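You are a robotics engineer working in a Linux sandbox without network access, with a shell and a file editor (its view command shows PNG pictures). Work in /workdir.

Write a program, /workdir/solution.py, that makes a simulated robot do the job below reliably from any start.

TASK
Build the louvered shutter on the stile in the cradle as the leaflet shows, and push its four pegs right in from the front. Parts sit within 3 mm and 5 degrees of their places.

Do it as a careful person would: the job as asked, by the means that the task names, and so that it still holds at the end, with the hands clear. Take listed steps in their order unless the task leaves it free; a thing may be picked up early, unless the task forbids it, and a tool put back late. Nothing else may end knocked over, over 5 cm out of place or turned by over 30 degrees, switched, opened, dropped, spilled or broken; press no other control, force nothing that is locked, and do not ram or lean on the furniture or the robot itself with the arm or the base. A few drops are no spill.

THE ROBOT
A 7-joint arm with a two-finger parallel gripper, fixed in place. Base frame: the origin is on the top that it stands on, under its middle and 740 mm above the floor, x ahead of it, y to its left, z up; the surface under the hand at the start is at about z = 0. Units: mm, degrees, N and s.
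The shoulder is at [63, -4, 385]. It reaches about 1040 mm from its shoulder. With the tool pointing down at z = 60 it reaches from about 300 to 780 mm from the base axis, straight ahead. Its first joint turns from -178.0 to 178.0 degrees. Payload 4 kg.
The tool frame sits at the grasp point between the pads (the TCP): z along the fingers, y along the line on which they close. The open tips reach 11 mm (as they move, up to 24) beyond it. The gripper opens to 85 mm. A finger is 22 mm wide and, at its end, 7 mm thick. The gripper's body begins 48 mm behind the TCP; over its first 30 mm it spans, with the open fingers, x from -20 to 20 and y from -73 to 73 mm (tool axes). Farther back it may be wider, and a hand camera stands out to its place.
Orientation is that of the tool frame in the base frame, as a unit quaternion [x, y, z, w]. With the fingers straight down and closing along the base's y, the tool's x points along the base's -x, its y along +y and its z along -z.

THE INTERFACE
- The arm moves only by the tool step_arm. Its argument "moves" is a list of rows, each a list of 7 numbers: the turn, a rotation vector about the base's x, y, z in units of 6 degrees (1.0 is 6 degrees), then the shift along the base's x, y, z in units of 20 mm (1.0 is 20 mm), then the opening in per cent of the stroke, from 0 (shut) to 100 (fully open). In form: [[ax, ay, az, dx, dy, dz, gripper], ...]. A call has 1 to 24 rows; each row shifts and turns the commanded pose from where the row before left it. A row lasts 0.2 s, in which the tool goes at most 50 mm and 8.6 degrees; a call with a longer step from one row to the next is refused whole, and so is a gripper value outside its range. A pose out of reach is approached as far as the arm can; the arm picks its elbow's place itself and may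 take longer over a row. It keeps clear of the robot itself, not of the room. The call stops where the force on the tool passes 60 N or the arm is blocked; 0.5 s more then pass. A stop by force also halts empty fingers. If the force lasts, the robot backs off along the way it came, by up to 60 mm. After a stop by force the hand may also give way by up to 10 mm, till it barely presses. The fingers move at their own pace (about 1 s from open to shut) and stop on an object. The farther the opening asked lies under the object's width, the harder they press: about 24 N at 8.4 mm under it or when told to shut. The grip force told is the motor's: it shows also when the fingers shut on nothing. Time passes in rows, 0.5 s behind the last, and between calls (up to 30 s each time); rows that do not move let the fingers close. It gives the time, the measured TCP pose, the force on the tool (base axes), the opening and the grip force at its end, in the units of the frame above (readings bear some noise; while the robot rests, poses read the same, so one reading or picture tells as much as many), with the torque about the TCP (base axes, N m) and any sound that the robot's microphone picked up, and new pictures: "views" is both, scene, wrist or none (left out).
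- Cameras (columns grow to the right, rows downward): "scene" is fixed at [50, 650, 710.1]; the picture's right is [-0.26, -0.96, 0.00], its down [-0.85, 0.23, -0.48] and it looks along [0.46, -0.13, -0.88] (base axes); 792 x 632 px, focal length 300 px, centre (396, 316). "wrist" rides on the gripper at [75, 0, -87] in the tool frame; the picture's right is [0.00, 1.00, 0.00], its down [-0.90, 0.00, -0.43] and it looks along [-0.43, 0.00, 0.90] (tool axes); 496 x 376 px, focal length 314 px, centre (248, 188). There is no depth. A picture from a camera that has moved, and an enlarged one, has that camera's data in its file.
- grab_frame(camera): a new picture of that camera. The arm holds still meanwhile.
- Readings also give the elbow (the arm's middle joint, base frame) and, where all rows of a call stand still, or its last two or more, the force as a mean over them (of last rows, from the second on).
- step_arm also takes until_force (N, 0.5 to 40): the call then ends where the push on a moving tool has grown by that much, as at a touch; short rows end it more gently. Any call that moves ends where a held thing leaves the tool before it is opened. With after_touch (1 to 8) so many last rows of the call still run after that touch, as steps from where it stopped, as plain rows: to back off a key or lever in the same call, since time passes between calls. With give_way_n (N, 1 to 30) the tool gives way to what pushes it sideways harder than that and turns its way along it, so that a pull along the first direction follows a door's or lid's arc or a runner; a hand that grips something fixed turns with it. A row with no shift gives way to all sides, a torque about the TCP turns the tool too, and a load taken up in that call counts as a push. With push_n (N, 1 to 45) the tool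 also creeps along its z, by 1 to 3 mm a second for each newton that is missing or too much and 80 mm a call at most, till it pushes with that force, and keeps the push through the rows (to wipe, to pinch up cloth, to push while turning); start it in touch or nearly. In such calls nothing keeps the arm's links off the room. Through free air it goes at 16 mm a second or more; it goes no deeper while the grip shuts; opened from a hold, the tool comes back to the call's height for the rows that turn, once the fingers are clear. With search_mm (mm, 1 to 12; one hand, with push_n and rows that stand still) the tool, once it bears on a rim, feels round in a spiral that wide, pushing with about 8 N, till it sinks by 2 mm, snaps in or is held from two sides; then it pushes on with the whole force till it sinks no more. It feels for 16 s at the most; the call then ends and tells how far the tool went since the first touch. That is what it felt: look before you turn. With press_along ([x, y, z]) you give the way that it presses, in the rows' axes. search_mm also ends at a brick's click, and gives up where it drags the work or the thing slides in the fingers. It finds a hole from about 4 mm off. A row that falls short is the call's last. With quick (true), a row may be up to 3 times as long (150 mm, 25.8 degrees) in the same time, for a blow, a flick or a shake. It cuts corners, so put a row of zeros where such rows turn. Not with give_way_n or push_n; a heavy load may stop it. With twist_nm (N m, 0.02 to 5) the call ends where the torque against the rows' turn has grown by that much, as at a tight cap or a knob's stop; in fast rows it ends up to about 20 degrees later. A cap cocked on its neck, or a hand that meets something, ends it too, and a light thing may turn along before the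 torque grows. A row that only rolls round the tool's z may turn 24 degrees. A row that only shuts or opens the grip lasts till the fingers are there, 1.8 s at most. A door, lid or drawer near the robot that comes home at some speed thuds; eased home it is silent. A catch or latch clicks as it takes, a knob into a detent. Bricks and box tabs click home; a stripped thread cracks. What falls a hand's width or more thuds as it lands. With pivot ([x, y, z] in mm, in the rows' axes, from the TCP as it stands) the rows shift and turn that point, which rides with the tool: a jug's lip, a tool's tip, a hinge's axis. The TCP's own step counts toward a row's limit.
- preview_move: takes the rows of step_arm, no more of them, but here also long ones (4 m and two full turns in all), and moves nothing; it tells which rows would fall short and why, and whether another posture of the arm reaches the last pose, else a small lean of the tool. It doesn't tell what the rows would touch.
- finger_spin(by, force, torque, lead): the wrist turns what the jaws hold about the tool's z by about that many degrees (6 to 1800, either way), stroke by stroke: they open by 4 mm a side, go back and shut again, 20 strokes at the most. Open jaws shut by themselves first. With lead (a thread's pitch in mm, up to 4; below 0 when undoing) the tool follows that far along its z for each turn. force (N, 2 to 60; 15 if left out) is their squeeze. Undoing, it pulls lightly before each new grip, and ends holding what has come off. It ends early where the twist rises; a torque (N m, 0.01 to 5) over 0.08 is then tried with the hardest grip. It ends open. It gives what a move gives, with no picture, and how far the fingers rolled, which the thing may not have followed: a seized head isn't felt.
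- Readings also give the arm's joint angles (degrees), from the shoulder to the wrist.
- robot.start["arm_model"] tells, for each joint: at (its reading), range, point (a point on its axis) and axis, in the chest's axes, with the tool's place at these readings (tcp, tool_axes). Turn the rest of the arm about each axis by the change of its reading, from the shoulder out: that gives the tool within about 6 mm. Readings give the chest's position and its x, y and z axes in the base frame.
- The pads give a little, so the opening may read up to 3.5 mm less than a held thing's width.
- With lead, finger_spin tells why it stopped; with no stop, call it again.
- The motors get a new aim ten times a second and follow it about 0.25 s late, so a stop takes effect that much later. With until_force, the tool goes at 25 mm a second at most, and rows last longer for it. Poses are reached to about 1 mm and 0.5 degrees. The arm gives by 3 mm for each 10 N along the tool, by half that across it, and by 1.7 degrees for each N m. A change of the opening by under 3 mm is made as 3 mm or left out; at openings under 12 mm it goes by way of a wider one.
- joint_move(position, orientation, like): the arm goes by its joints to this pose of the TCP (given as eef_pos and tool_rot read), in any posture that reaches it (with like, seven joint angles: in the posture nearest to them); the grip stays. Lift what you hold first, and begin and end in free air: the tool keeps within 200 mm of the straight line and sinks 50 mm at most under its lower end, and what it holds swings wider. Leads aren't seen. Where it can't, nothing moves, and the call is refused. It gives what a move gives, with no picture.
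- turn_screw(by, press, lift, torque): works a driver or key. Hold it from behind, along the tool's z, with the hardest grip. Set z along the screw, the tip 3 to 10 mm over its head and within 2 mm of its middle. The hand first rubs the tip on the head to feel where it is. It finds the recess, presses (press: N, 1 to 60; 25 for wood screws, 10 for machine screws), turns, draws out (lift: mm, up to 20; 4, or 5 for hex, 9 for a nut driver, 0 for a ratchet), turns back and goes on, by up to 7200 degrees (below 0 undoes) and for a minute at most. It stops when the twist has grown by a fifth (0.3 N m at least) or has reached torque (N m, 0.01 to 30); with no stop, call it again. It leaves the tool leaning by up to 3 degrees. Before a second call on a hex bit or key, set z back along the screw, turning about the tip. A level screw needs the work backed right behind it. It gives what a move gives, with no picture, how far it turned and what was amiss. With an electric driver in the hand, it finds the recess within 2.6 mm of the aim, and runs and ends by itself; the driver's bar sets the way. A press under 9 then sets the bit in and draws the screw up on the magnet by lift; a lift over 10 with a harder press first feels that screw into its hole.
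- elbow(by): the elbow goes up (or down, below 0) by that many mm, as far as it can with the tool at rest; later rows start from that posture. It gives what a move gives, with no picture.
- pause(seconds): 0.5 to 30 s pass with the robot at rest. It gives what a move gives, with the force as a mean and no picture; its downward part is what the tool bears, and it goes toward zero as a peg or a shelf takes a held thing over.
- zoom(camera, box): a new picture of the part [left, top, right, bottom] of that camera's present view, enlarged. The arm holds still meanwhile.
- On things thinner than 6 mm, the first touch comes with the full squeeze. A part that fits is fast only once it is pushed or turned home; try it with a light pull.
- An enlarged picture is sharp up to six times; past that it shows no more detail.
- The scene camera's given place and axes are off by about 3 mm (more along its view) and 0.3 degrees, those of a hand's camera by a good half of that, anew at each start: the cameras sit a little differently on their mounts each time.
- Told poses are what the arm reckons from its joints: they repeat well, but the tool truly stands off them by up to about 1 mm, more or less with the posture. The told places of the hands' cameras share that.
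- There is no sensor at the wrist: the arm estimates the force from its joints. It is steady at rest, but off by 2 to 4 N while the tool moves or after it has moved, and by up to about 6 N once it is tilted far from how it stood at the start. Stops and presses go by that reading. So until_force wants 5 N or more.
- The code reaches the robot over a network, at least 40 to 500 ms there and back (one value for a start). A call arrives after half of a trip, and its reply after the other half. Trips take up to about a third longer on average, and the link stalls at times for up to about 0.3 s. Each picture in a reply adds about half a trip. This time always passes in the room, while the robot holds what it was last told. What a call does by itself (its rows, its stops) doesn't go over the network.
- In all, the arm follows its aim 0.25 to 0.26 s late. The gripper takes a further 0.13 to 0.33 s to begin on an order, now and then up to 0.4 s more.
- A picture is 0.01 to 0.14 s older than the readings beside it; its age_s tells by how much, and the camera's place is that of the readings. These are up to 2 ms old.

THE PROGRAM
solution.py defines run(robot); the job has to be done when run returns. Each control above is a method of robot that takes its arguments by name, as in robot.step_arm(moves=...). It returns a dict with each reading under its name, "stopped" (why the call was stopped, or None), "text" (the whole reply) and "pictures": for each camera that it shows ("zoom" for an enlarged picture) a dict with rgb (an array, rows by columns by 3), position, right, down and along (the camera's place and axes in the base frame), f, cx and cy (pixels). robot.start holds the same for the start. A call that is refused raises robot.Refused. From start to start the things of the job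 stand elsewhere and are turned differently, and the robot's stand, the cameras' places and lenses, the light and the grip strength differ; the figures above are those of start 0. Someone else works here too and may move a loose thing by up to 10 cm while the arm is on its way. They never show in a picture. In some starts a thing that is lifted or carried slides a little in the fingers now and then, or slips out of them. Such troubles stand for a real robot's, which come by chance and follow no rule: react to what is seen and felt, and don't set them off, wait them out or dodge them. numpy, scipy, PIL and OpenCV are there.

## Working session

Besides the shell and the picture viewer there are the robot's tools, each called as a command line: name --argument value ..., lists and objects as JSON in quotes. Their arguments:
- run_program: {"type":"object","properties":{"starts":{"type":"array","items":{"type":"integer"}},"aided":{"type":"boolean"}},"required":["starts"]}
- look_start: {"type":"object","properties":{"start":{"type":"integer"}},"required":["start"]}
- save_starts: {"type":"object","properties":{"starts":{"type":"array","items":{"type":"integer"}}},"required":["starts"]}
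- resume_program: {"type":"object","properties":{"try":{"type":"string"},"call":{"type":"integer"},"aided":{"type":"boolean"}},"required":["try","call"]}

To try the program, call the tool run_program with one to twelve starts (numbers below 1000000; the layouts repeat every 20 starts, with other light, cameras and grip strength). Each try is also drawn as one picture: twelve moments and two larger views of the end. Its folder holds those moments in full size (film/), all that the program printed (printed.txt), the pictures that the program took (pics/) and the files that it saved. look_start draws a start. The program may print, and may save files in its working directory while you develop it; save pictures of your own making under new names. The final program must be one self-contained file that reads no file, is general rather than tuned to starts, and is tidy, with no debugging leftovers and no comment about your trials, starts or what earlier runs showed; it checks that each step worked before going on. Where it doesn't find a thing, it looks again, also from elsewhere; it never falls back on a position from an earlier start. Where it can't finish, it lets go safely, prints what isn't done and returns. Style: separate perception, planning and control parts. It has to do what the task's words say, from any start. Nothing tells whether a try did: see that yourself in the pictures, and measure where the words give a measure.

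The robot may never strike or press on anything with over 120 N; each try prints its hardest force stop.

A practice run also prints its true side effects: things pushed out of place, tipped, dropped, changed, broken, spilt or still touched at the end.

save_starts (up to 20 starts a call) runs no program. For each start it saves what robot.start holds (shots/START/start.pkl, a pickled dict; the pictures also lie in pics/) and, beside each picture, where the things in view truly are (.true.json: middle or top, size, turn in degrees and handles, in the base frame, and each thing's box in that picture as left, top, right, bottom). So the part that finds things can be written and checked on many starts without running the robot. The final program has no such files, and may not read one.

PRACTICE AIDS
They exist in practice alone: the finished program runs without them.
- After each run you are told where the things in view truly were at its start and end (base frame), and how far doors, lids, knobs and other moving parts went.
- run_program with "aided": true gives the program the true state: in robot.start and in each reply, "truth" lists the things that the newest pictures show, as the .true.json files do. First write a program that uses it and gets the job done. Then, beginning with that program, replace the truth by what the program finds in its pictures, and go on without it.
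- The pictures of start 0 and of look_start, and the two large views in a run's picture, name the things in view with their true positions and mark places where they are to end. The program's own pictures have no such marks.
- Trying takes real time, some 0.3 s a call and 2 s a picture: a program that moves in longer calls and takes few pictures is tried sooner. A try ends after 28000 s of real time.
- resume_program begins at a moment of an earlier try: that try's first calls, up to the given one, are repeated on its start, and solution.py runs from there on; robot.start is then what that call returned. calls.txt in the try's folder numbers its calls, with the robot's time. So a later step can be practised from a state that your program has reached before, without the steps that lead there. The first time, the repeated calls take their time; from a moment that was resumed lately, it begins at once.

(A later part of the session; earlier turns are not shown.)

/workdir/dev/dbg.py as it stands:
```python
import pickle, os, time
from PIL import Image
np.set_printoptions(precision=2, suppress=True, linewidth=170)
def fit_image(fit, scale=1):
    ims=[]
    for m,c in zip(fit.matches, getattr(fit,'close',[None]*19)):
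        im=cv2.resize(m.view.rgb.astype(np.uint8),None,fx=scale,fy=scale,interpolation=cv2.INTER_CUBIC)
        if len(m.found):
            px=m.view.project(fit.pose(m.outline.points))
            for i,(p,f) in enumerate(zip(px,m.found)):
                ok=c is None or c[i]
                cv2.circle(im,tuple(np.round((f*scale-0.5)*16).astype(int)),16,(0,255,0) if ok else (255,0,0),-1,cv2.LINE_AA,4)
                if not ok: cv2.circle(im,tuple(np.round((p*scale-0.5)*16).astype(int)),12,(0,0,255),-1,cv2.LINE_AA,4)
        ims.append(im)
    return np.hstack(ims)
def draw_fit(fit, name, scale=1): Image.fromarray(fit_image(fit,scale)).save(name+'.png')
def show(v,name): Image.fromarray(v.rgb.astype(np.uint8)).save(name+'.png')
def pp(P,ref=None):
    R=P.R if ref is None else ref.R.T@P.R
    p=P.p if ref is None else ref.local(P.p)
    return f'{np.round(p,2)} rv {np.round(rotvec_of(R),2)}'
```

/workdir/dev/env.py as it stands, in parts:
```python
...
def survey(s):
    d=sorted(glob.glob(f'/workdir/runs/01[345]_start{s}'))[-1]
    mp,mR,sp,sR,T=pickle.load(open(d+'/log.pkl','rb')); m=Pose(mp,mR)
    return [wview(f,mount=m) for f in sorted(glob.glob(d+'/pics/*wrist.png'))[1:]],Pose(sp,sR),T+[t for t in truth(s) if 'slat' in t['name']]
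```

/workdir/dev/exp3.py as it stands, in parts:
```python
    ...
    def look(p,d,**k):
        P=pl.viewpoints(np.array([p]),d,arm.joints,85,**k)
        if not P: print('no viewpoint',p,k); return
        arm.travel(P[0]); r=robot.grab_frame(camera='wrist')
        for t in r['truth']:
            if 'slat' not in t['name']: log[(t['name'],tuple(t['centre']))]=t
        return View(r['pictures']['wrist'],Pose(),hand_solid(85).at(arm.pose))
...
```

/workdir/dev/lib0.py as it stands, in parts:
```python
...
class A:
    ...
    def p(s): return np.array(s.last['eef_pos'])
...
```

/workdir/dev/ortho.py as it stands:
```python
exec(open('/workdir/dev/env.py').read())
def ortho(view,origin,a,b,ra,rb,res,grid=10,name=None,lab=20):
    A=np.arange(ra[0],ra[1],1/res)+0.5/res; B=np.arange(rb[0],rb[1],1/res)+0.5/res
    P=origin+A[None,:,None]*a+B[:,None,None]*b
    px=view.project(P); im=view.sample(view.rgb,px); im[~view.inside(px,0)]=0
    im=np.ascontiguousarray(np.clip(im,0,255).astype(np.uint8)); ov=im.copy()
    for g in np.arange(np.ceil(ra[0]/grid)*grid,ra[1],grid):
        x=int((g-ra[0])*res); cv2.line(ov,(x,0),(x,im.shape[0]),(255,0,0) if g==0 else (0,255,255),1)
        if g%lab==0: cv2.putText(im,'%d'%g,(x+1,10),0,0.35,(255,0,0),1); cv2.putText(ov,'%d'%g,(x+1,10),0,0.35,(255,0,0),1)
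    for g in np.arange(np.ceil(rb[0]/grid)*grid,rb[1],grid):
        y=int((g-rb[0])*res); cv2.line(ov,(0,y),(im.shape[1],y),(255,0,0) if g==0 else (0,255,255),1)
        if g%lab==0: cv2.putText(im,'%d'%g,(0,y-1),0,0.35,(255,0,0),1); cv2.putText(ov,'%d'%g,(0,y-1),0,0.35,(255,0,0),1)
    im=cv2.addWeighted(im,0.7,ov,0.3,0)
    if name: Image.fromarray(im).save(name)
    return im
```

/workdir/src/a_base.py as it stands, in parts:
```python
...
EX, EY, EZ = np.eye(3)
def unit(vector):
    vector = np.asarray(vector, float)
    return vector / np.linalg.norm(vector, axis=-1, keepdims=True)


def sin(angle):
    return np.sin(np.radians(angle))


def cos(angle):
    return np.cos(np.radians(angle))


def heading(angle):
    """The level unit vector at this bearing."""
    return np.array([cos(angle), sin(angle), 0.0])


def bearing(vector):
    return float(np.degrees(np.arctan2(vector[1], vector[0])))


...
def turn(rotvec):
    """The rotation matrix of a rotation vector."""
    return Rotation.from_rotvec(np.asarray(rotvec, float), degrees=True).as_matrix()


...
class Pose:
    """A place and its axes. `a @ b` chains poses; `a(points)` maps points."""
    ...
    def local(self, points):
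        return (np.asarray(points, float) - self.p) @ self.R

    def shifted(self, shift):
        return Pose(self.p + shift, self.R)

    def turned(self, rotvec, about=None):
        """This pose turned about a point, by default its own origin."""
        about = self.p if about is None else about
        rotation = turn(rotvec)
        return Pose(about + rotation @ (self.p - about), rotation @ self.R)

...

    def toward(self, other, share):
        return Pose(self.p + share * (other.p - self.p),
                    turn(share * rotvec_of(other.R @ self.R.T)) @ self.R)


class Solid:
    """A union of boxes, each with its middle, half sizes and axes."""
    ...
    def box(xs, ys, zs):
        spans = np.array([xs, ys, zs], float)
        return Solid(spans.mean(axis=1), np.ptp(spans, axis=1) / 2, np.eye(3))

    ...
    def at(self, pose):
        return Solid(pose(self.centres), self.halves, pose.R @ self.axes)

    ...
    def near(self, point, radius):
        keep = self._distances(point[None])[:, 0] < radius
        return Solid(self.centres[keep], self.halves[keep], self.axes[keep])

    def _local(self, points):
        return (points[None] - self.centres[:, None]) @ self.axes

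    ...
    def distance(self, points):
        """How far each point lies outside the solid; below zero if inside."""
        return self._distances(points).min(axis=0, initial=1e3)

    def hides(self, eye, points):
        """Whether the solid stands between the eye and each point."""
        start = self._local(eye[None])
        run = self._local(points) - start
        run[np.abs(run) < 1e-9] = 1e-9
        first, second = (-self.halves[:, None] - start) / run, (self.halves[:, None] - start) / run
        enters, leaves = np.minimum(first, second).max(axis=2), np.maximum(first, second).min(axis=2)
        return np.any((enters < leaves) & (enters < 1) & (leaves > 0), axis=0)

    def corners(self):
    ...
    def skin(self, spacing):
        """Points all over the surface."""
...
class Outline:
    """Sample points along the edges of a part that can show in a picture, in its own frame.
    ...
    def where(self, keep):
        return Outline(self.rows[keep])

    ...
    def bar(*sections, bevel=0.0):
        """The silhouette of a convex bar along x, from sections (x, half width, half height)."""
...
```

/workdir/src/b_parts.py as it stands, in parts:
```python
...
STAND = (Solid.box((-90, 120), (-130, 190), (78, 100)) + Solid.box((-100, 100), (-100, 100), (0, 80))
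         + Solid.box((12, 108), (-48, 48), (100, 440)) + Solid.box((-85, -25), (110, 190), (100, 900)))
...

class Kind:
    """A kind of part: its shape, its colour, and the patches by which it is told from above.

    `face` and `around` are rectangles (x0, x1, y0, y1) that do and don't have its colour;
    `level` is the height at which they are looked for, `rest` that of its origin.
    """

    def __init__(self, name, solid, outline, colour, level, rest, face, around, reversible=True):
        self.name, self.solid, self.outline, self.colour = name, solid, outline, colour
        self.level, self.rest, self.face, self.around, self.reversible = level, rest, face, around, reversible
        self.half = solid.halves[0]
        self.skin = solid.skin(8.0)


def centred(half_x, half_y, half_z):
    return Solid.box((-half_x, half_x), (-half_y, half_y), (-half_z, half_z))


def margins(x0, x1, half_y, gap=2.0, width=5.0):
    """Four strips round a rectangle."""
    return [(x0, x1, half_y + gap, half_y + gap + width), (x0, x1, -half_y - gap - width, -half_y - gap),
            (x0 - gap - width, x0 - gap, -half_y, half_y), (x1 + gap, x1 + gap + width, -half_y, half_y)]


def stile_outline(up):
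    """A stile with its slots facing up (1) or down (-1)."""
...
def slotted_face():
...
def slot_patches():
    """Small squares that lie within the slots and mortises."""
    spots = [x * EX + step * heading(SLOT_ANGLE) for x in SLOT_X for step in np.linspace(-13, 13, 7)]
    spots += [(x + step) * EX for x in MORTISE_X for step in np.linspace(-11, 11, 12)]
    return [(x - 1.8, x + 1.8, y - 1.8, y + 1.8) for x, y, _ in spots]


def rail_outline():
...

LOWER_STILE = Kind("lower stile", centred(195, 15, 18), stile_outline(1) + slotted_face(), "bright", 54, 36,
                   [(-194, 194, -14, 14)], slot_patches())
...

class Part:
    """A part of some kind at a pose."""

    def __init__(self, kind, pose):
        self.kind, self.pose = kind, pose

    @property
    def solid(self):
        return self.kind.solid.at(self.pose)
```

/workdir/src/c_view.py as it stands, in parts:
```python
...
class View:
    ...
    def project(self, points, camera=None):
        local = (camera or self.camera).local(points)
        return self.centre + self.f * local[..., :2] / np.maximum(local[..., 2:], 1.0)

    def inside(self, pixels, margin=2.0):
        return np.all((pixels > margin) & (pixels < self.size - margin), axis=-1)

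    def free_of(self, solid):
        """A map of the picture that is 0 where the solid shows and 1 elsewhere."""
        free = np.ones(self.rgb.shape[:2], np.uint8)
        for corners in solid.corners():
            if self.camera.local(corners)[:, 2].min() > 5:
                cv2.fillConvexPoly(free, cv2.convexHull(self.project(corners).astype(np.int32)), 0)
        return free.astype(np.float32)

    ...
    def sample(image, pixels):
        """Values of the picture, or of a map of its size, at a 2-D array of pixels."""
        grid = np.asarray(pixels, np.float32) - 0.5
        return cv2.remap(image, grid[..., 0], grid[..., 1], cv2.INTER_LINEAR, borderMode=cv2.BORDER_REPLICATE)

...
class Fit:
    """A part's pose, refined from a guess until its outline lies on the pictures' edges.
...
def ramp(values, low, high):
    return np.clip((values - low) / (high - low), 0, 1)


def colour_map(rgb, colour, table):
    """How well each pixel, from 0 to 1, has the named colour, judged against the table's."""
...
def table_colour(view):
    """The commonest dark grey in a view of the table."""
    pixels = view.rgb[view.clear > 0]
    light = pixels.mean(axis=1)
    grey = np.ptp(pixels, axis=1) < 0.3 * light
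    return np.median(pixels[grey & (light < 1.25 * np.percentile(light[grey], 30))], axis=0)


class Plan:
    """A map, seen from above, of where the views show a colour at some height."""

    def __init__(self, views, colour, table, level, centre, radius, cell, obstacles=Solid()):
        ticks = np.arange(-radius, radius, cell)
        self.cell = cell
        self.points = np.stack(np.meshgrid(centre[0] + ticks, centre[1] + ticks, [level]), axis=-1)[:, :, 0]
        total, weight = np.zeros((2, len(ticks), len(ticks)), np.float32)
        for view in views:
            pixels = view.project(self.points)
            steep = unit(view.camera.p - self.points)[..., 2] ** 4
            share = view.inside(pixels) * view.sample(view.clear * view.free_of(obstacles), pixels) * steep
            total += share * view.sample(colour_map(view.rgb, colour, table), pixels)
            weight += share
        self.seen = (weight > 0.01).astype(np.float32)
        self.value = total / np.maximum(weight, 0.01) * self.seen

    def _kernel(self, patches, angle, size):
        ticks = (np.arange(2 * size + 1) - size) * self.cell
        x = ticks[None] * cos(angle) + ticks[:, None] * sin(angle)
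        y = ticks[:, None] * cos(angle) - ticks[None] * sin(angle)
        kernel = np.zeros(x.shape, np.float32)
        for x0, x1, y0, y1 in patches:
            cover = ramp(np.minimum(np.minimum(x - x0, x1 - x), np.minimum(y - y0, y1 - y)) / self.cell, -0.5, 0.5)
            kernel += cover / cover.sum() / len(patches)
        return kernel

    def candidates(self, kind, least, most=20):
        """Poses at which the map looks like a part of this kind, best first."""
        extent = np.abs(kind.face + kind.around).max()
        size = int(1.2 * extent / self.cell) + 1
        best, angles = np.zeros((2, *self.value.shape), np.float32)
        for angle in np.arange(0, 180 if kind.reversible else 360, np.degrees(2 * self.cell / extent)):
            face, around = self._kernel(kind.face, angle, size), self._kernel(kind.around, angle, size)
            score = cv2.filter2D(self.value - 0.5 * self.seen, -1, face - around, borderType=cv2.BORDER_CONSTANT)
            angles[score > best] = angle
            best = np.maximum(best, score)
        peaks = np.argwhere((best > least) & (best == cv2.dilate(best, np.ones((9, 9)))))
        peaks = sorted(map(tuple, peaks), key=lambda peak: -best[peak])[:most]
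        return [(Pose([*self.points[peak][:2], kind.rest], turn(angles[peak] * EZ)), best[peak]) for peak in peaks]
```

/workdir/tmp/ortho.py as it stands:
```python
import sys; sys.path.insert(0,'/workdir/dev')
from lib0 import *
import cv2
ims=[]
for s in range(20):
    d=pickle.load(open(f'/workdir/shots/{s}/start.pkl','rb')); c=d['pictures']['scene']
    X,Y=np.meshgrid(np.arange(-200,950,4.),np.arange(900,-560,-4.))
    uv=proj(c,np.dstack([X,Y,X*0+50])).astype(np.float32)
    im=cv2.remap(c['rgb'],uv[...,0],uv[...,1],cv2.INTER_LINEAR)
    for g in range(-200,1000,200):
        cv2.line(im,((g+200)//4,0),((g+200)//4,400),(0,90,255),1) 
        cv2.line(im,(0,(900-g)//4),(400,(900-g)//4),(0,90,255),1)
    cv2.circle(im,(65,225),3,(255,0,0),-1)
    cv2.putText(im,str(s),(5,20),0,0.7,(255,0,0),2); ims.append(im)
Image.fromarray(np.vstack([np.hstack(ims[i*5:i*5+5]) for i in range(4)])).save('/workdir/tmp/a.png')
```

View /workdir/tmp/o.png

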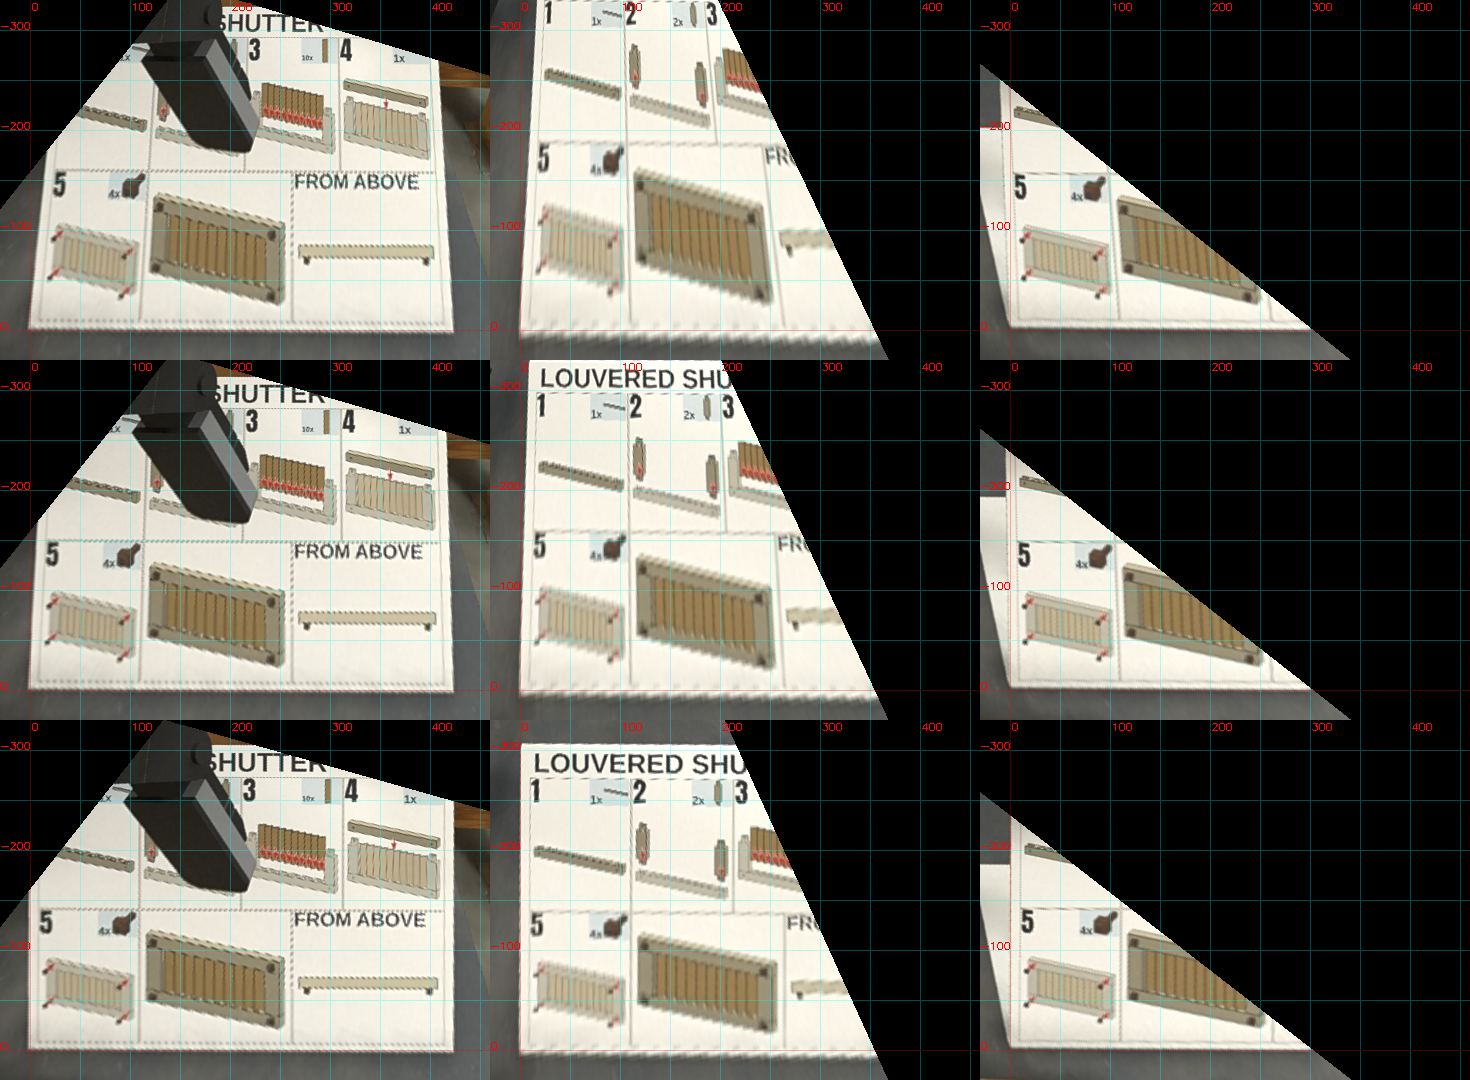

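```bash
cd /workdir; python3 - <<'E'
import re
s=open('src/a_base.py').read()
s=s.replace('''    def hides(self, eye, points):
        """Whether the solid stands between the eye and each point."""
        start = self._local(eye[None])
        run = self._local(points) - start
        run[np.abs(run) < 1e-9] = 1e-9
        first, second = (-self.halves[:, None] - start) / run, (self.halves[:, None] - start) / run
        enters, leaves = np.minimum(first, second).max(axis=2), np.maximum(first, second).min(axis=2)
        return np.any((enters < leaves) & (enters < 1) & (leaves > 0), axis=0)
''','''    def _free_share(self, starts, ends):
        """The share of each straight way that lies before the solid."""
        start = self._local(starts)
        run = self._local(ends) - start
        run[np.abs(run) < 1e-9] = 1e-9
        first, second = (-self.halves[:, None] - start) / run, (self.halves[:, None] - start) / run
        enters, leaves = np.minimum(first, second).max(axis=2), np.maximum(first, second).min(axis=2)
        return np.where((enters < leaves) & (leaves > 0), enters, 1.0).min(axis=0, initial=1.0)

    def hides(self, eye, points):
        """Whether the solid stands between the eye and each point."""
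        return self._free_share(eye[None], points) < 1

    def top_under(self, points, ceiling):
        """The height of the solid's top, or of the table, at each point's place."""
        ground = points * [1, 1, 0]
        return ceiling * (1 - self._free_share(ground + ceiling * EZ, ground))
''')
s=s.replace('''    def toward(self''','''    def reversed(self):
        """This pose after a half turn about its own z."""
        return Pose(self.p, self.R * [-1, -1, 1])

    def toward(self''')
open('src/a_base.py','w').write(s)

s=open('src/b_parts.py').read()
a=s.index('class Kind:'); b=s.index('def centred')
s=s[:a]+'''class Pattern:
    """How a thing is told from above, on a map with cells of some size at one of some levels.

    `face` and `around` are rectangles (x0, x1, y0, y1) that do and don't have its colour.
    """

    def __init__(self, colour, levels, face, around, cell=3.0, reversible=True):
        self.colour, self.levels, self.face, self.around = colour, levels, face, around
        self.cell, self.reversible = cell, reversible


class Kind:
    """A kind of part: how many there are, its shape and its look."""

    def __init__(self, name, count, solid, outline, pattern):
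        self.name, self.count, self.solid, self.outline, self.pattern = name, count, solid, outline, pattern
        self.half = solid.halves[0]
        self.width = 2 * self.half[1]
        self.skin = solid.skin(8.0)
        self.underside = self.skin[self.skin[:, 2] < 0]


'''+s[b:]
a=s.index('LOWER_STILE = Kind'); b=s.index('class Part:')
s=s[:a]+'''LOWER_STILE = Kind("lower stile", 1, centred(195, 15, 18), stile_outline(1) + slotted_face(),
                   Pattern("bright", [54], [(-194, 194, -14, 14)], slot_patches()))
UPPER_STILE = Kind("upper stile", 1, centred(195, 15, 18), stile_outline(-1),
                   Pattern("cream", [28], [(-193, 193, -12, 12)], margins(-195, 195, 15, gap=7)))
RAIL = Kind("rail", 2, centred(62, 22.5, 15) + centred(89, 14, 5), rail_outline(),
            Pattern("cream", [22], [(-60, 60, -20, 20), (62, 86, -12, 12), (-86, -62, -12, 12)],
                    margins(-89, 89, 22.5, gap=6)))
SLAT = Kind("slat", 10, centred(73.5, 16, 3),
            Outline.bar((-73.5, 14.5, 1.5), (-72, 16, 3), (72, 16, 3), (73.5, 14.5, 1.5)),
            Pattern("yellow", [16, 5, 40], [(-72, 72, -15, 15)], margins(-73.5, 73.5, 16)))
PEG = Kind("peg", 4, centred(8, 8, 8) + Solid.box((0, 38), (-3.25, 3.25), (-3.25, 3.25)),
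           Outline.bar((-8, 8, 8), (8, 8, 8)) + Outline.bar((0, 3.25, 3.25), (38, 3.25, 3.25)),
           Pattern("brown", [9], [(-7, 7, -7, 7), (9, 37, -2.5, 2.5)],
                   margins(-8, 38, 8, gap=4) + [(14, 38, 6, 11), (14, 38, -11, -6)], 2.0, False))

# The cradle, with the two sticks that are fixed beside it, in the lower stile's frame: -y is the front.
CRADLE = sum([Solid.box((-215, 215), (-40, 40), (-36, -18)), Solid.box((-211, 211), (-16, 16), (-18, -6))]
             + [Solid.box((x - 25, x + 25), (-33, 33), (-18, 8)) for x in (-100, 100)]
             + [Solid.box((-341, 281), (y - 6.5, y + 6.5), (-36, -24)) for y in (-113, -193)], Solid())

# The leaflet on its stand, from the middle of its lower edge; it leans toward y.
LEAFLET = (Solid.box((-218, 218), (-5, 12), (0, 315)).at(Pose(axes=turn(-30 * EX)))
           + Solid.box((-218, 218), (100, 190), (0, 180)))
LEAFLET_FOOT = Pattern("white", [0], [(-208, 208, 3, 12)],
                       [(-208, 208, -12, -3), (218, 232, 0, 8), (-232, -218, 0, 8)], reversible=False)


'''+s[b:]
s=s.rstrip('\n')+'''

    def stances(self):
        """The poses that describe this part equally well, with the same side up."""
        return [self.pose, self.pose.reversed()] if self.kind.pattern.reversible else [self.pose]


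def settled(kind, pose, ground):
    """The pose in which a part rests on the ground's solids when laid at this place and bearing."""
    level = Pose(pose.p * [1, 1, 0], turn(bearing(pose.x) * EZ))
    points = kind.underside * [1, 0.8, 1]
    lifts = ground.near(level.p, 220).top_under(level(points), 70.0) - points[:, 2]
    slopes = np.linspace(-0.5, 0.5, 201)
    heights = (lifts - slopes[:, None] * points[:, 0]).max(axis=1)
    best = (heights + np.abs(slopes)).argmin()
    return level.shifted(heights[best] * EZ).turned(-np.degrees(np.arctan(slopes[best])) * level.y)


'''
open('src/b_parts.py','w').write(s)

s=open('src/c_view.py').read()
a=s.index('class Plan:')
s=s[:a]+'''class Plan:
    """A map, seen from above, of where the views show a pattern's colour at some level."""

    def __init__(self, views, pattern, table, level, centre, radius, obstacles=Solid()):
        ticks = np.arange(-radius, radius, pattern.cell)
        self.pattern = pattern
        self.points = np.stack(np.meshgrid(centre[0] + ticks, centre[1] + ticks, [level]), axis=-1)[:, :, 0]
        total, weight = np.zeros((2, len(ticks), len(ticks)), np.float32)
        for view in views:
            pixels = view.project(self.points)
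            steep = unit(view.camera.p - self.points)[..., 2] ** 4
            share = view.inside(pixels) * view.sample(view.clear * view.free_of(obstacles), pixels) * steep
            total += share * view.sample(colour_map(view.rgb, pattern.colour, table), pixels)
            weight += share
        self.likeness = (total / np.maximum(weight, 0.01) - 0.5) * (weight > 0.01)

    def _kernel(self, patches, angle, size):
        cell = self.pattern.cell
        ticks = (np.arange(2 * size + 1) - size) * cell
        x = ticks[None] * cos(angle) + ticks[:, None] * sin(angle)
        y = ticks[:, None] * cos(angle) - ticks[None] * sin(angle)
        kernel = np.zeros(x.shape, np.float32)
        for x0, x1, y0, y1 in patches:
            cover = ramp(np.minimum(np.minimum(x - x0, x1 - x), np.minimum(y - y0, y1 - y)) / cell, -0.5, 0.5)
            kernel += cover / cover.sum() / len(patches)
        return kernel

    def candidates(self, least, most):
        """Scores, from 0 to 1, and poses at which the map looks like the pattern, best first."""
        pattern = self.pattern
        extent = np.abs(pattern.face + pattern.around).max()
        size = int(1.2 * extent / pattern.cell) + 1
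        best, angles = np.zeros((2, *self.likeness.shape), np.float32)
        for angle in np.arange(0, 180 if pattern.reversible else 360, np.degrees(2 * pattern.cell / extent)):
            kernel = self._kernel(pattern.face, angle, size) - self._kernel(pattern.around, angle, size)
            score = cv2.filter2D(self.likeness, -1, kernel, borderType=cv2.BORDER_CONSTANT)
            angles[score > best] = angle
            best = np.maximum(best, score)
        peaks = np.argwhere((best > least) & (best == cv2.dilate(best, np.ones((9, 9)))))
        peaks = sorted(map(tuple, peaks), key=lambda peak: -best[peak])[:most]
        return [(best[peak], Pose(self.points[peak], turn(angles[peak] * EZ))) for peak in peaks]


def find_lower_stile(view, centre, robot_place):
    """The pose of the stile in the cradle, with its front (-y) away from the robot, or None."""
    plan = Plan([view], LOWER_STILE.pattern, table_colour(view), 54, centre, 420)
    fits = [Fit([view], LOWER_STILE, pose.shifted(-18 * EZ), (5, 5, 0, 0, 0, 1.5), lighter=True)
            for _, pose in plan.candidates(0.1, 4)]
    fits = [fit for fit in fits if fit.support > 0.55 and fit.count > 150]
    if not fits:
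        return None
    pose = max(fits, key=lambda fit: fit.support).pose
    return pose if pose.local(robot_place)[1] > 0 else pose.reversed()


def find_leaflet(views, table, stile):
    """The pose of the leaflet's lower edge, which faces the cradle, or None."""
    plan = Plan(views, LEAFLET_FOOT, table, 0, stile([150, 150, 0]), 480, STAND)
    return next((pose for _, pose in plan.candidates(0.55, 8) if pose.local(stile.p)[1] < 0), None)


def fit_lying(views, kind, guess, ground, reaches=(4.0, 2.0, 0.8)):
    """The fit of a part that lies on the ground's solids near a guess."""
    fit = Fit(views, kind, settled(kind, guess, ground), (5, 5, 1, 0.5, 0.5, 5), reaches[:-1], ground)
    return Fit(views, kind, settled(kind, fit.pose, ground), (2, 2, 1, 1, 0.5, 1), reaches[-2:], ground)


def find_parts(views, kind, count, table, centre, ground, hidden):
    """Up to `count` loose parts of a kind; the hidden solids are left out of the pictures."""
    guesses = [guess for level in kind.pattern.levels
               for guess in Plan(views, kind.pattern, table, level, centre, 660, hidden).candidates(0.5, count + 4)]
    found = []
    for score, guess in sorted(guesses, key=lambda guess: -guess[0]):
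        if any(part.solid.distance(guess.p[None] * [1, 1, 0] + part.pose.p * EZ)[0] < 0
               and (kind is PEG or abs(part.pose.x @ guess.x) > 0.95) for _, part in found):
            continue
        fit = fit_lying(views, kind, guess, ground)
        if score + fit.support > 1.15:
            found.append((score + fit.support, Part(kind, fit.pose)))
    return [part for _, part in sorted(found, key=lambda item: -item[0])[:count]]


'''
open('src/c_view.py','w').write(s)
E
cat > tmp/t.py <<'E'
exec(open('/workdir/dev/ortho.py').read())
KN={'upper shutter stile':UPPER_STILE,'tenoned shutter rail':RAIL,'louver slat':SLAT,'square walnut peg':PEG}
import builtins
of=fit_lying; L=[]
def fit_lying(*a,**k):
    f=of(*a,**k); L.append(f); return f
out={}
for s in range(20):
    V,st,T=survey(s); W=V[:5]
    tab=np.median([table_colour(v) for v in W],axis=0); t0=time.time()
    s0=find_lower_stile(V[0],np.array([63,0,0])+heading(30)*350,np.zeros(3))
    lf=find_leaflet(W,tab,st)
    print(s,'stile',pp(s0,st),'leaflet',pp(lf,st) if lf else None,'t%.1f'%(time.time()-t0))
    ground=(CRADLE+LOWER_STILE.solid).at(st); hidden=STAND+LEAFLET.at(lf)
    out[s]=dict(st=(st.p,st.R),lf=(lf.p,lf.R),parts=[])
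    for name,kind in KN.items():
        t0=time.time(); L.clear()
        tr=np.array(sorted({tuple(t['centre']) for t in T if t['name']==name}))
        P=find_parts(W,kind,kind.count,tab,st([0,-30,0]),ground,hidden)
        acc=[f for f in L if any(f.pose is p.pose for p in P)]; rej=[f.support for f in L if f not in acc]
        e=[min((np.abs(t-(p.pose([15,0,0]) if kind is PEG else p.pose.p)) for t in tr),key=np.linalg.norm) for p in P]
        e=np.array([x for x in e if x.max()<30])
        print('  ',kind.name,len(P),len(e),'t%.1f'%(time.time()-t0),'err',e.max(axis=0).round(1),'sup %.2f..%.2f rej %.2f'%(min(f.support for f in acc),max(f.support for f in acc),max(rej,default=0)))
        out[s]['parts']+=[(kind.name,p.pose.p,p.pose.R) for p in P]
pickle.dump(out,open('tmp/layouts.pkl','wb'))
E
python3 tmp/t.py
```

```text
0 stile [-0.17  0.06  0.02] rv [0.   0.   0.02] leaflet [212.97 116.94 -35.98] rv [  0.     0.   -11.52] t3.3
   upper stile 1 1 t1.2 err [1.7 0.6 0.2] sup 0.99..0.99 rej 0.00
   rail 2 2 t1.1 err [1.7 0.5 0.5] sup 0.84..0.93 rej 0.40
   slat 10 10 t2.0 err [1.9 0.5 0.8] sup 0.83..0.94 rej 0.00
   peg 4 3 t1.7 err [4.  0.4 0.5] sup 0.71..0.87 rej 0.41
1 stile [-0.26  0.02 -0.1 ] rv [ 0.   -0.01  0.03] leaflet [370.64 170.99 -36.03] rv [-0.   -0.01  9.77] t3.2
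   upper stile 1 1 t1.1 err [15.4 19.4  1. ] sup 0.53..0.53 rej 0.13
   rail 2 2 t0.9 err [1.4 0.8 1.2] sup 0.88..0.91 rej 0.30
   slat 10 10 t1.9 err [2.1 1.4 1.9] sup 0.77..0.99 rej 0.00
   peg 4 3 t1.6 err [3.  1.7 0.7] sup 0.59..0.72 rej 0.00
2 stile [-0.26 -0.07  0.13] rv [ 0.   -0.01  0.05] leaflet [219.02 176.96 -35.85] rv [  0.    -0.01 -14.46] t2.9
   upper stile 1 1 t1.1 err [0.3 1.1 0. ] sup 1.00..1.00 rej 0.26
   rail 2 2 t0.9 err [0.6 0.3 0.5] sup 0.89..0.93 rej 0.24
   slat 10 10 t1.8 err [1.1 0.8 0.9] sup 0.82..0.93 rej 0.00
   peg 4 3 t1.6 err [1.7 1.8 1. ] sup 0.71..0.76 rej 0.00
3 stile [-0.4  -0.43 -0.27] rv [ 0.   -0.    0.02] leaflet [249.69 177.63 -36.27] rv [ 0.   -0.    3.93] t2.9
   upper stile 1 1 t1.0 err [0.5 0.6 0.6] sup 1.00..1.00 rej 0.00
   rail 2 2 t0.9 err [1.6 1.1 0.2] sup 0.91..0.96 rej 0.34
   slat 10 10 t1.8 err [1.2 1.4 1. ] sup 0.73..0.96 rej 0.40
   peg 4 3 t1.4 err [1.1 0.7 0.2] sup 0.75..0.85 rej 0.00
4 stile [-0.01 -0.19  0.09] rv [0.   0.01 0.02] leaflet [207.   149.96 -35.93] rv [0.   0.   3.31] t2.8
   upper stile 1 1 t1.0 err [9.4 2.7 1.3] sup 0.66..0.66 rej 0.29
   rail 2 2 t0.9 err [0.7 0.8 0.4] sup 0.84..0.98 rej 0.32
   slat 10 10 t1.7 err [0.9 0.7 0.7] sup 0.83..0.89 rej 0.00
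   peg 4 4 t1.4 err [2.4 1.7 1. ] sup 0.68..0.76 rej 0.58
5 stile [0.04 0.1  0.11] rv [0.   0.01 0.02] leaflet [256.09 196.6  -35.92] rv [ 0.    0.01 -6.51] t2.8
   upper stile 1 1 t0.9 err [1.6 2.4 1.2] sup 1.00..1.00 rej 0.00
   rail 2 2 t0.9 err [1.4 1.2 0.6] sup 0.82..0.88 rej 0.25
   slat 10 10 t1.6 err [1.1 2.  0.9] sup 0.85..0.95 rej 0.00
   peg 4 3 t1.6 err [3.5 0.5 0.5] sup 0.66..0.78 rej 0.00
6 stile [0.46 0.32 0.12] rv [ 0.   -0.    0.04] leaflet [169.09 147.87 -35.87] rv [ 0.   -0.   -6.49] t3.3
   upper stile 1 1 t1.1 err [1.  2.7 1.3] sup 0.99..0.99 rej 0.27
   rail 2 2 t1.1 err [1.1 1.  0.2] sup 0.85..0.93 rej 0.26
   slat 10 10 t1.8 err [1.6 1.5 1. ] sup 0.75..0.96 rej 0.00
   peg 4 3 t1.4 err [2.2 1.4 0.9] sup 0.62..0.80 rej 0.00
7 stile [ 0.44 -0.46 -0.01] rv [ 0.   -0.    0.02] leaflet [335.97  74.92 -35.99] rv [ 0.   -0.    1.85] t2.9
   upper stile 1 1 t1.0 err [0.4 0.4 0.4] sup 0.73..0.73 rej 0.04
   rail 2 2 t1.0 err [0.4 0.5 0.4] sup 0.85..0.92 rej 0.26
   slat 10 10 t1.8 err [0.7 0.9 1.5] sup 0.74..0.91 rej 0.00
   peg 4 3 t1.6 err [2.6 0.9 1.7] sup 0.59..0.74 rej 0.00
8 stile [0.05 0.15 0.19] rv [ 0.    0.   -0.02] leaflet [277.27 141.4  -35.82] rv [  0.    0.  -16.9] t3.0
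   upper stile 1 1 t1.1 err [1.6 0.4 0.5] sup 1.00..1.00 rej 0.00
   rail 2 2 t1.1 err [0.9 0.8 0.9] sup 0.80..0.86 rej 0.27
   slat 10 10 t2.0 err [2.2 0.7 1.2] sup 0.81..0.95 rej 0.00
   peg 4 3 t1.5 err [2.9 2.6 1.1] sup 0.59..0.70 rej 0.00
9 stile [0.24 0.09 0.19] rv [0.   0.01 0.02] leaflet [275.92 195.21 -35.86] rv [ 0.    0.01 -5.44] t2.9
   upper stile 1 1 t0.9 err [2.2 1.5 2.5] sup 0.98..0.98 rej 0.31
   rail 2 2 t0.9 err [0.6 1.2 0.4] sup 0.90..0.98 rej 0.29
   slat 10 10 t1.6 err [1.4 1.3 1.2] sup 0.80..0.91 rej 0.00
   peg 4 4 t1.5 err [2.8 1.5 0.9] sup 0.72..0.87 rej 0.39
10 stile [-0.09  0.22  0.03] rv [0.   0.   0.02] leaflet [192.   189.   -35.97] rv [  0.     0.   -11.47] t2.8
   upper stile 1 1 t0.9 err [0.3 0.  0.4] sup 1.00..1.00 rej 0.00
   rail 2 2 t0.9 err [1.1 1.4 0.4] sup 0.87..0.99 rej 0.30
   slat 10 10 t1.9 err [1.  1.3 0.8] sup 0.78..0.90 rej 0.00
   peg 4 3 t1.6 err [1.7 2.  0.4] sup 0.65..0.79 rej 0.00
11 stile [0.07 0.12 0.22] rv [ 0.   -0.    0.06] leaflet [206.98 107.97 -35.77] rv [-0.   -0.   10.73] t3.1
   upper stile 1 1 t0.9 err [0.7 1.9 0.7] sup 0.92..0.92 rej 0.00
   rail 2 2 t0.9 err [0.5 1.2 0.9] sup 0.88..0.95 rej 0.37
   slat 10 10 t1.6 err [1.2 1.1 0.9] sup 0.79..0.90 rej 0.00
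   peg 4 4 t1.4 err [2.3 1.3 0.4] sup 0.72..0.82 rej 0.53
12 stile [-0.04 -0.25  0.12] rv [ 0.    0.   -0.01] leaflet [192.06 185.93 -35.89] rv [ 0.   0.  -8.6] t2.7
   upper stile 1 1 t0.9 err [0.9 0.1 1.1] sup 0.97..0.97 rej 0.00
   rail 2 2 t0.8 err [0.3 2.7 0.4] sup 0.84..0.91 rej 0.26
   slat 10 10 t1.7 err [1.8 1.9 0.7] sup 0.78..0.93 rej 0.00
   peg 4 3 t1.5 err [2.  2.7 1.2] sup 0.65..0.77 rej 0.00
13 stile [ 0.41 -0.12 -0.01] rv [ 0.    0.   -0.06] leaflet [228.04 167.83 -36.03] rv [  0.     0.   -13.07] t2.9
   upper stile 1 1 t1.0 err [0.7 2.1 2.6] sup 0.74..0.74 rej 0.30
   rail 2 2 t0.9 err [0.2 1.  0.9] sup 0.90..0.94 rej 0.32
   slat 10 10 t1.7 err [1.4 1.3 1.6] sup 0.83..0.99 rej 0.00
   peg 4 3 t1.5 err [2.6 1.4 0.8] sup 0.67..0.76 rej 0.36
14 stile [ 0.13  0.28 -0.01] rv [ 0.   -0.   -0.05] leaflet [190.28 181.85 -36.  ] rv [-0.   -0.   12.83] t2.8
   upper stile 1 1 t0.9 err [0.9 0.7 0.1] sup 1.00..1.00 rej 0.00
   rail 2 2 t0.9 err [0.1 0.4 0.7] sup 0.94..1.00 rej 0.33
   slat 10 10 t1.7 err [1.4 1.2 0.5] sup 0.81..0.96 rej 0.00
   peg 4 3 t1.4 err [1.9 0.8 1. ] sup 0.66..0.77 rej 0.00
15 stile [-0.29  0.31 -0.04] rv [0.   0.01 0.08] leaflet [353.98 137.72 -36.07] rv [0.   0.01 9.2 ] t2.7
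   upper stile 1 1 t0.9 err [1.5 1.3 2.4] sup 0.96..0.96 rej 0.00
   rail 2 2 t0.9 err [0.8 2.3 1.3] sup 0.86..0.87 rej 0.27
   slat 10 10 t1.7 err [1.8 1.7 0.7] sup 0.80..0.93 rej 0.00
   peg 4 3 t1.4 err [2.5 1.9 0.5] sup 0.63..0.75 rej 0.00
16 stile [-0.36  0.24  0.12] rv [0.   0.   0.01] leaflet [209.97  77.97 -35.88] rv [ 0.   0.  -2.6] t2.9
   upper stile 1 1 t1.0 err [1.2 1.5 0.5] sup 0.99..0.99 rej 0.00
   rail 2 2 t0.9 err [0.7 1.8 0.7] sup 0.88..0.94 rej 0.42
   slat 10 10 t1.7 err [1.1 1.7 0.7] sup 0.75..0.94 rej 0.00
   peg 4 3 t1.5 err [3.8 3.5 7.1] sup 0.55..0.92 rej 0.62
17 stile [-0.17  0.19 -0.11] rv [ 0.   -0.   -0.03] leaflet [241.18 177.71 -36.11] rv [ 0.   -0.   17.32] t2.8
   upper stile 1 1 t0.9 err [0.9 0.5 0.1] sup 0.91..0.91 rej 0.00
   rail 2 2 t0.9 err [1.4 1.3 0.5] sup 0.83..0.91 rej 0.32
   slat 10 10 t1.6 err [0.9 1.6 1. ] sup 0.74..0.93 rej 0.00
   peg 4 3 t1.6 err [2.3 2.2 0.2] sup 0.62..0.69 rej 0.37
18 stile [-0.04  0.25  0.04] rv [ 0.    0.   -0.04] leaflet [234.83 196.7  -35.96] rv [ 0.  0. -2.] t3.1
   upper stile 1 1 t1.1 err [0.8 0.2 0.3] sup 1.00..1.00 rej 0.20
   rail 2 2 t1.0 err [0.6 0.8 0.2] sup 0.85..0.91 rej 0.35
   slat 10 10 t1.9 err [0.8 0.9 0.8] sup 0.76..0.96 rej 0.00
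   peg 4 3 t1.5 err [2.6 1.3 0.5] sup 0.72..0.78 rej 0.32
19 stile [-0.11  0.07 -0.01] rv [ 0.   -0.    0.02] leaflet [366.38 145.71 -35.99] rv [ 0.   -0.    0.92] t2.9
   upper stile 1 1 t1.0 err [0.2 0.1 0.3] sup 1.00..1.00 rej 0.20
   rail 2 2 t0.9 err [1.4 0.2 0.5] sup 0.87..0.87 rej 0.37
   slat 10 10 t1.8 err [1.5 0.5 0.5] sup 0.71..0.97 rej 0.00
   peg 4 3 t1.5 err [1.2 2.2 0.1] sup 0.69..0.83 rej 0.00
```

```bash
cd /workdir; cat >> dev/env.py <<'E'
KINDS={k.name:k for k in (UPPER_STILE,RAIL,SLAT,PEG,LOWER_STILE)}
def layout(s):
    d=pickle.load(open('/workdir/tmp/layouts.pkl','rb'))[s]
    return Pose(*d['st']),Pose(*d['lf']),[Part(KINDS[n],Pose(p,R)) for n,p,R in d['parts']]
E
cat > tmp/t.py <<'E'
exec(open('/workdir/dev/ortho.py').read())
ims=[]
for s in (1,4,7,13):
    V,st,T=survey(s); _,lf,P=layout(s)
    f=fit_lying([V[1]],UPPER_STILE,P[0].pose,(CRADLE+LOWER_STILE.solid).at(st)); ims.append(fit_image(f))
row1=np.hstack(ims)
V,st,T=survey(16); _,lf,P=layout(16)
print([pp(p.pose,st) for p in P if p.kind is PEG],[(st.local(t['centre']),t['tilt']) for t in T if 'peg' in t['name']])
ims=[cv2.resize(ortho(V[i],st([0,0,-28]),st.x,-st.y,(150,348),(-75,75),2.5,grid=50,lab=50),(496,376)) for i in (2,3,4,6)]
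Image.fromarray(np.vstack([row1,np.hstack(ims)])).save('tmp/o.png')
E
python3 tmp/t.py
```

```text
['[474.46 110.06 -28.26] rv [-0.72 -0.66 68.33]', '[392.05  -8.49 -28.41] rv [ -0.17  -0.46 126.06]', '[231.73 -51.79 -28.86] rv [-0.12  0.02 68.12]', '[222.35  16.68 -14.2 ] rv [-0.44 26.09  6.23]'] [(array([239.22,  17.87, -27.88]), 0), (array([238.19, -41.12, -27.88]), 0), (array([386.21,  -0.19, -27.88]), 0)]
```

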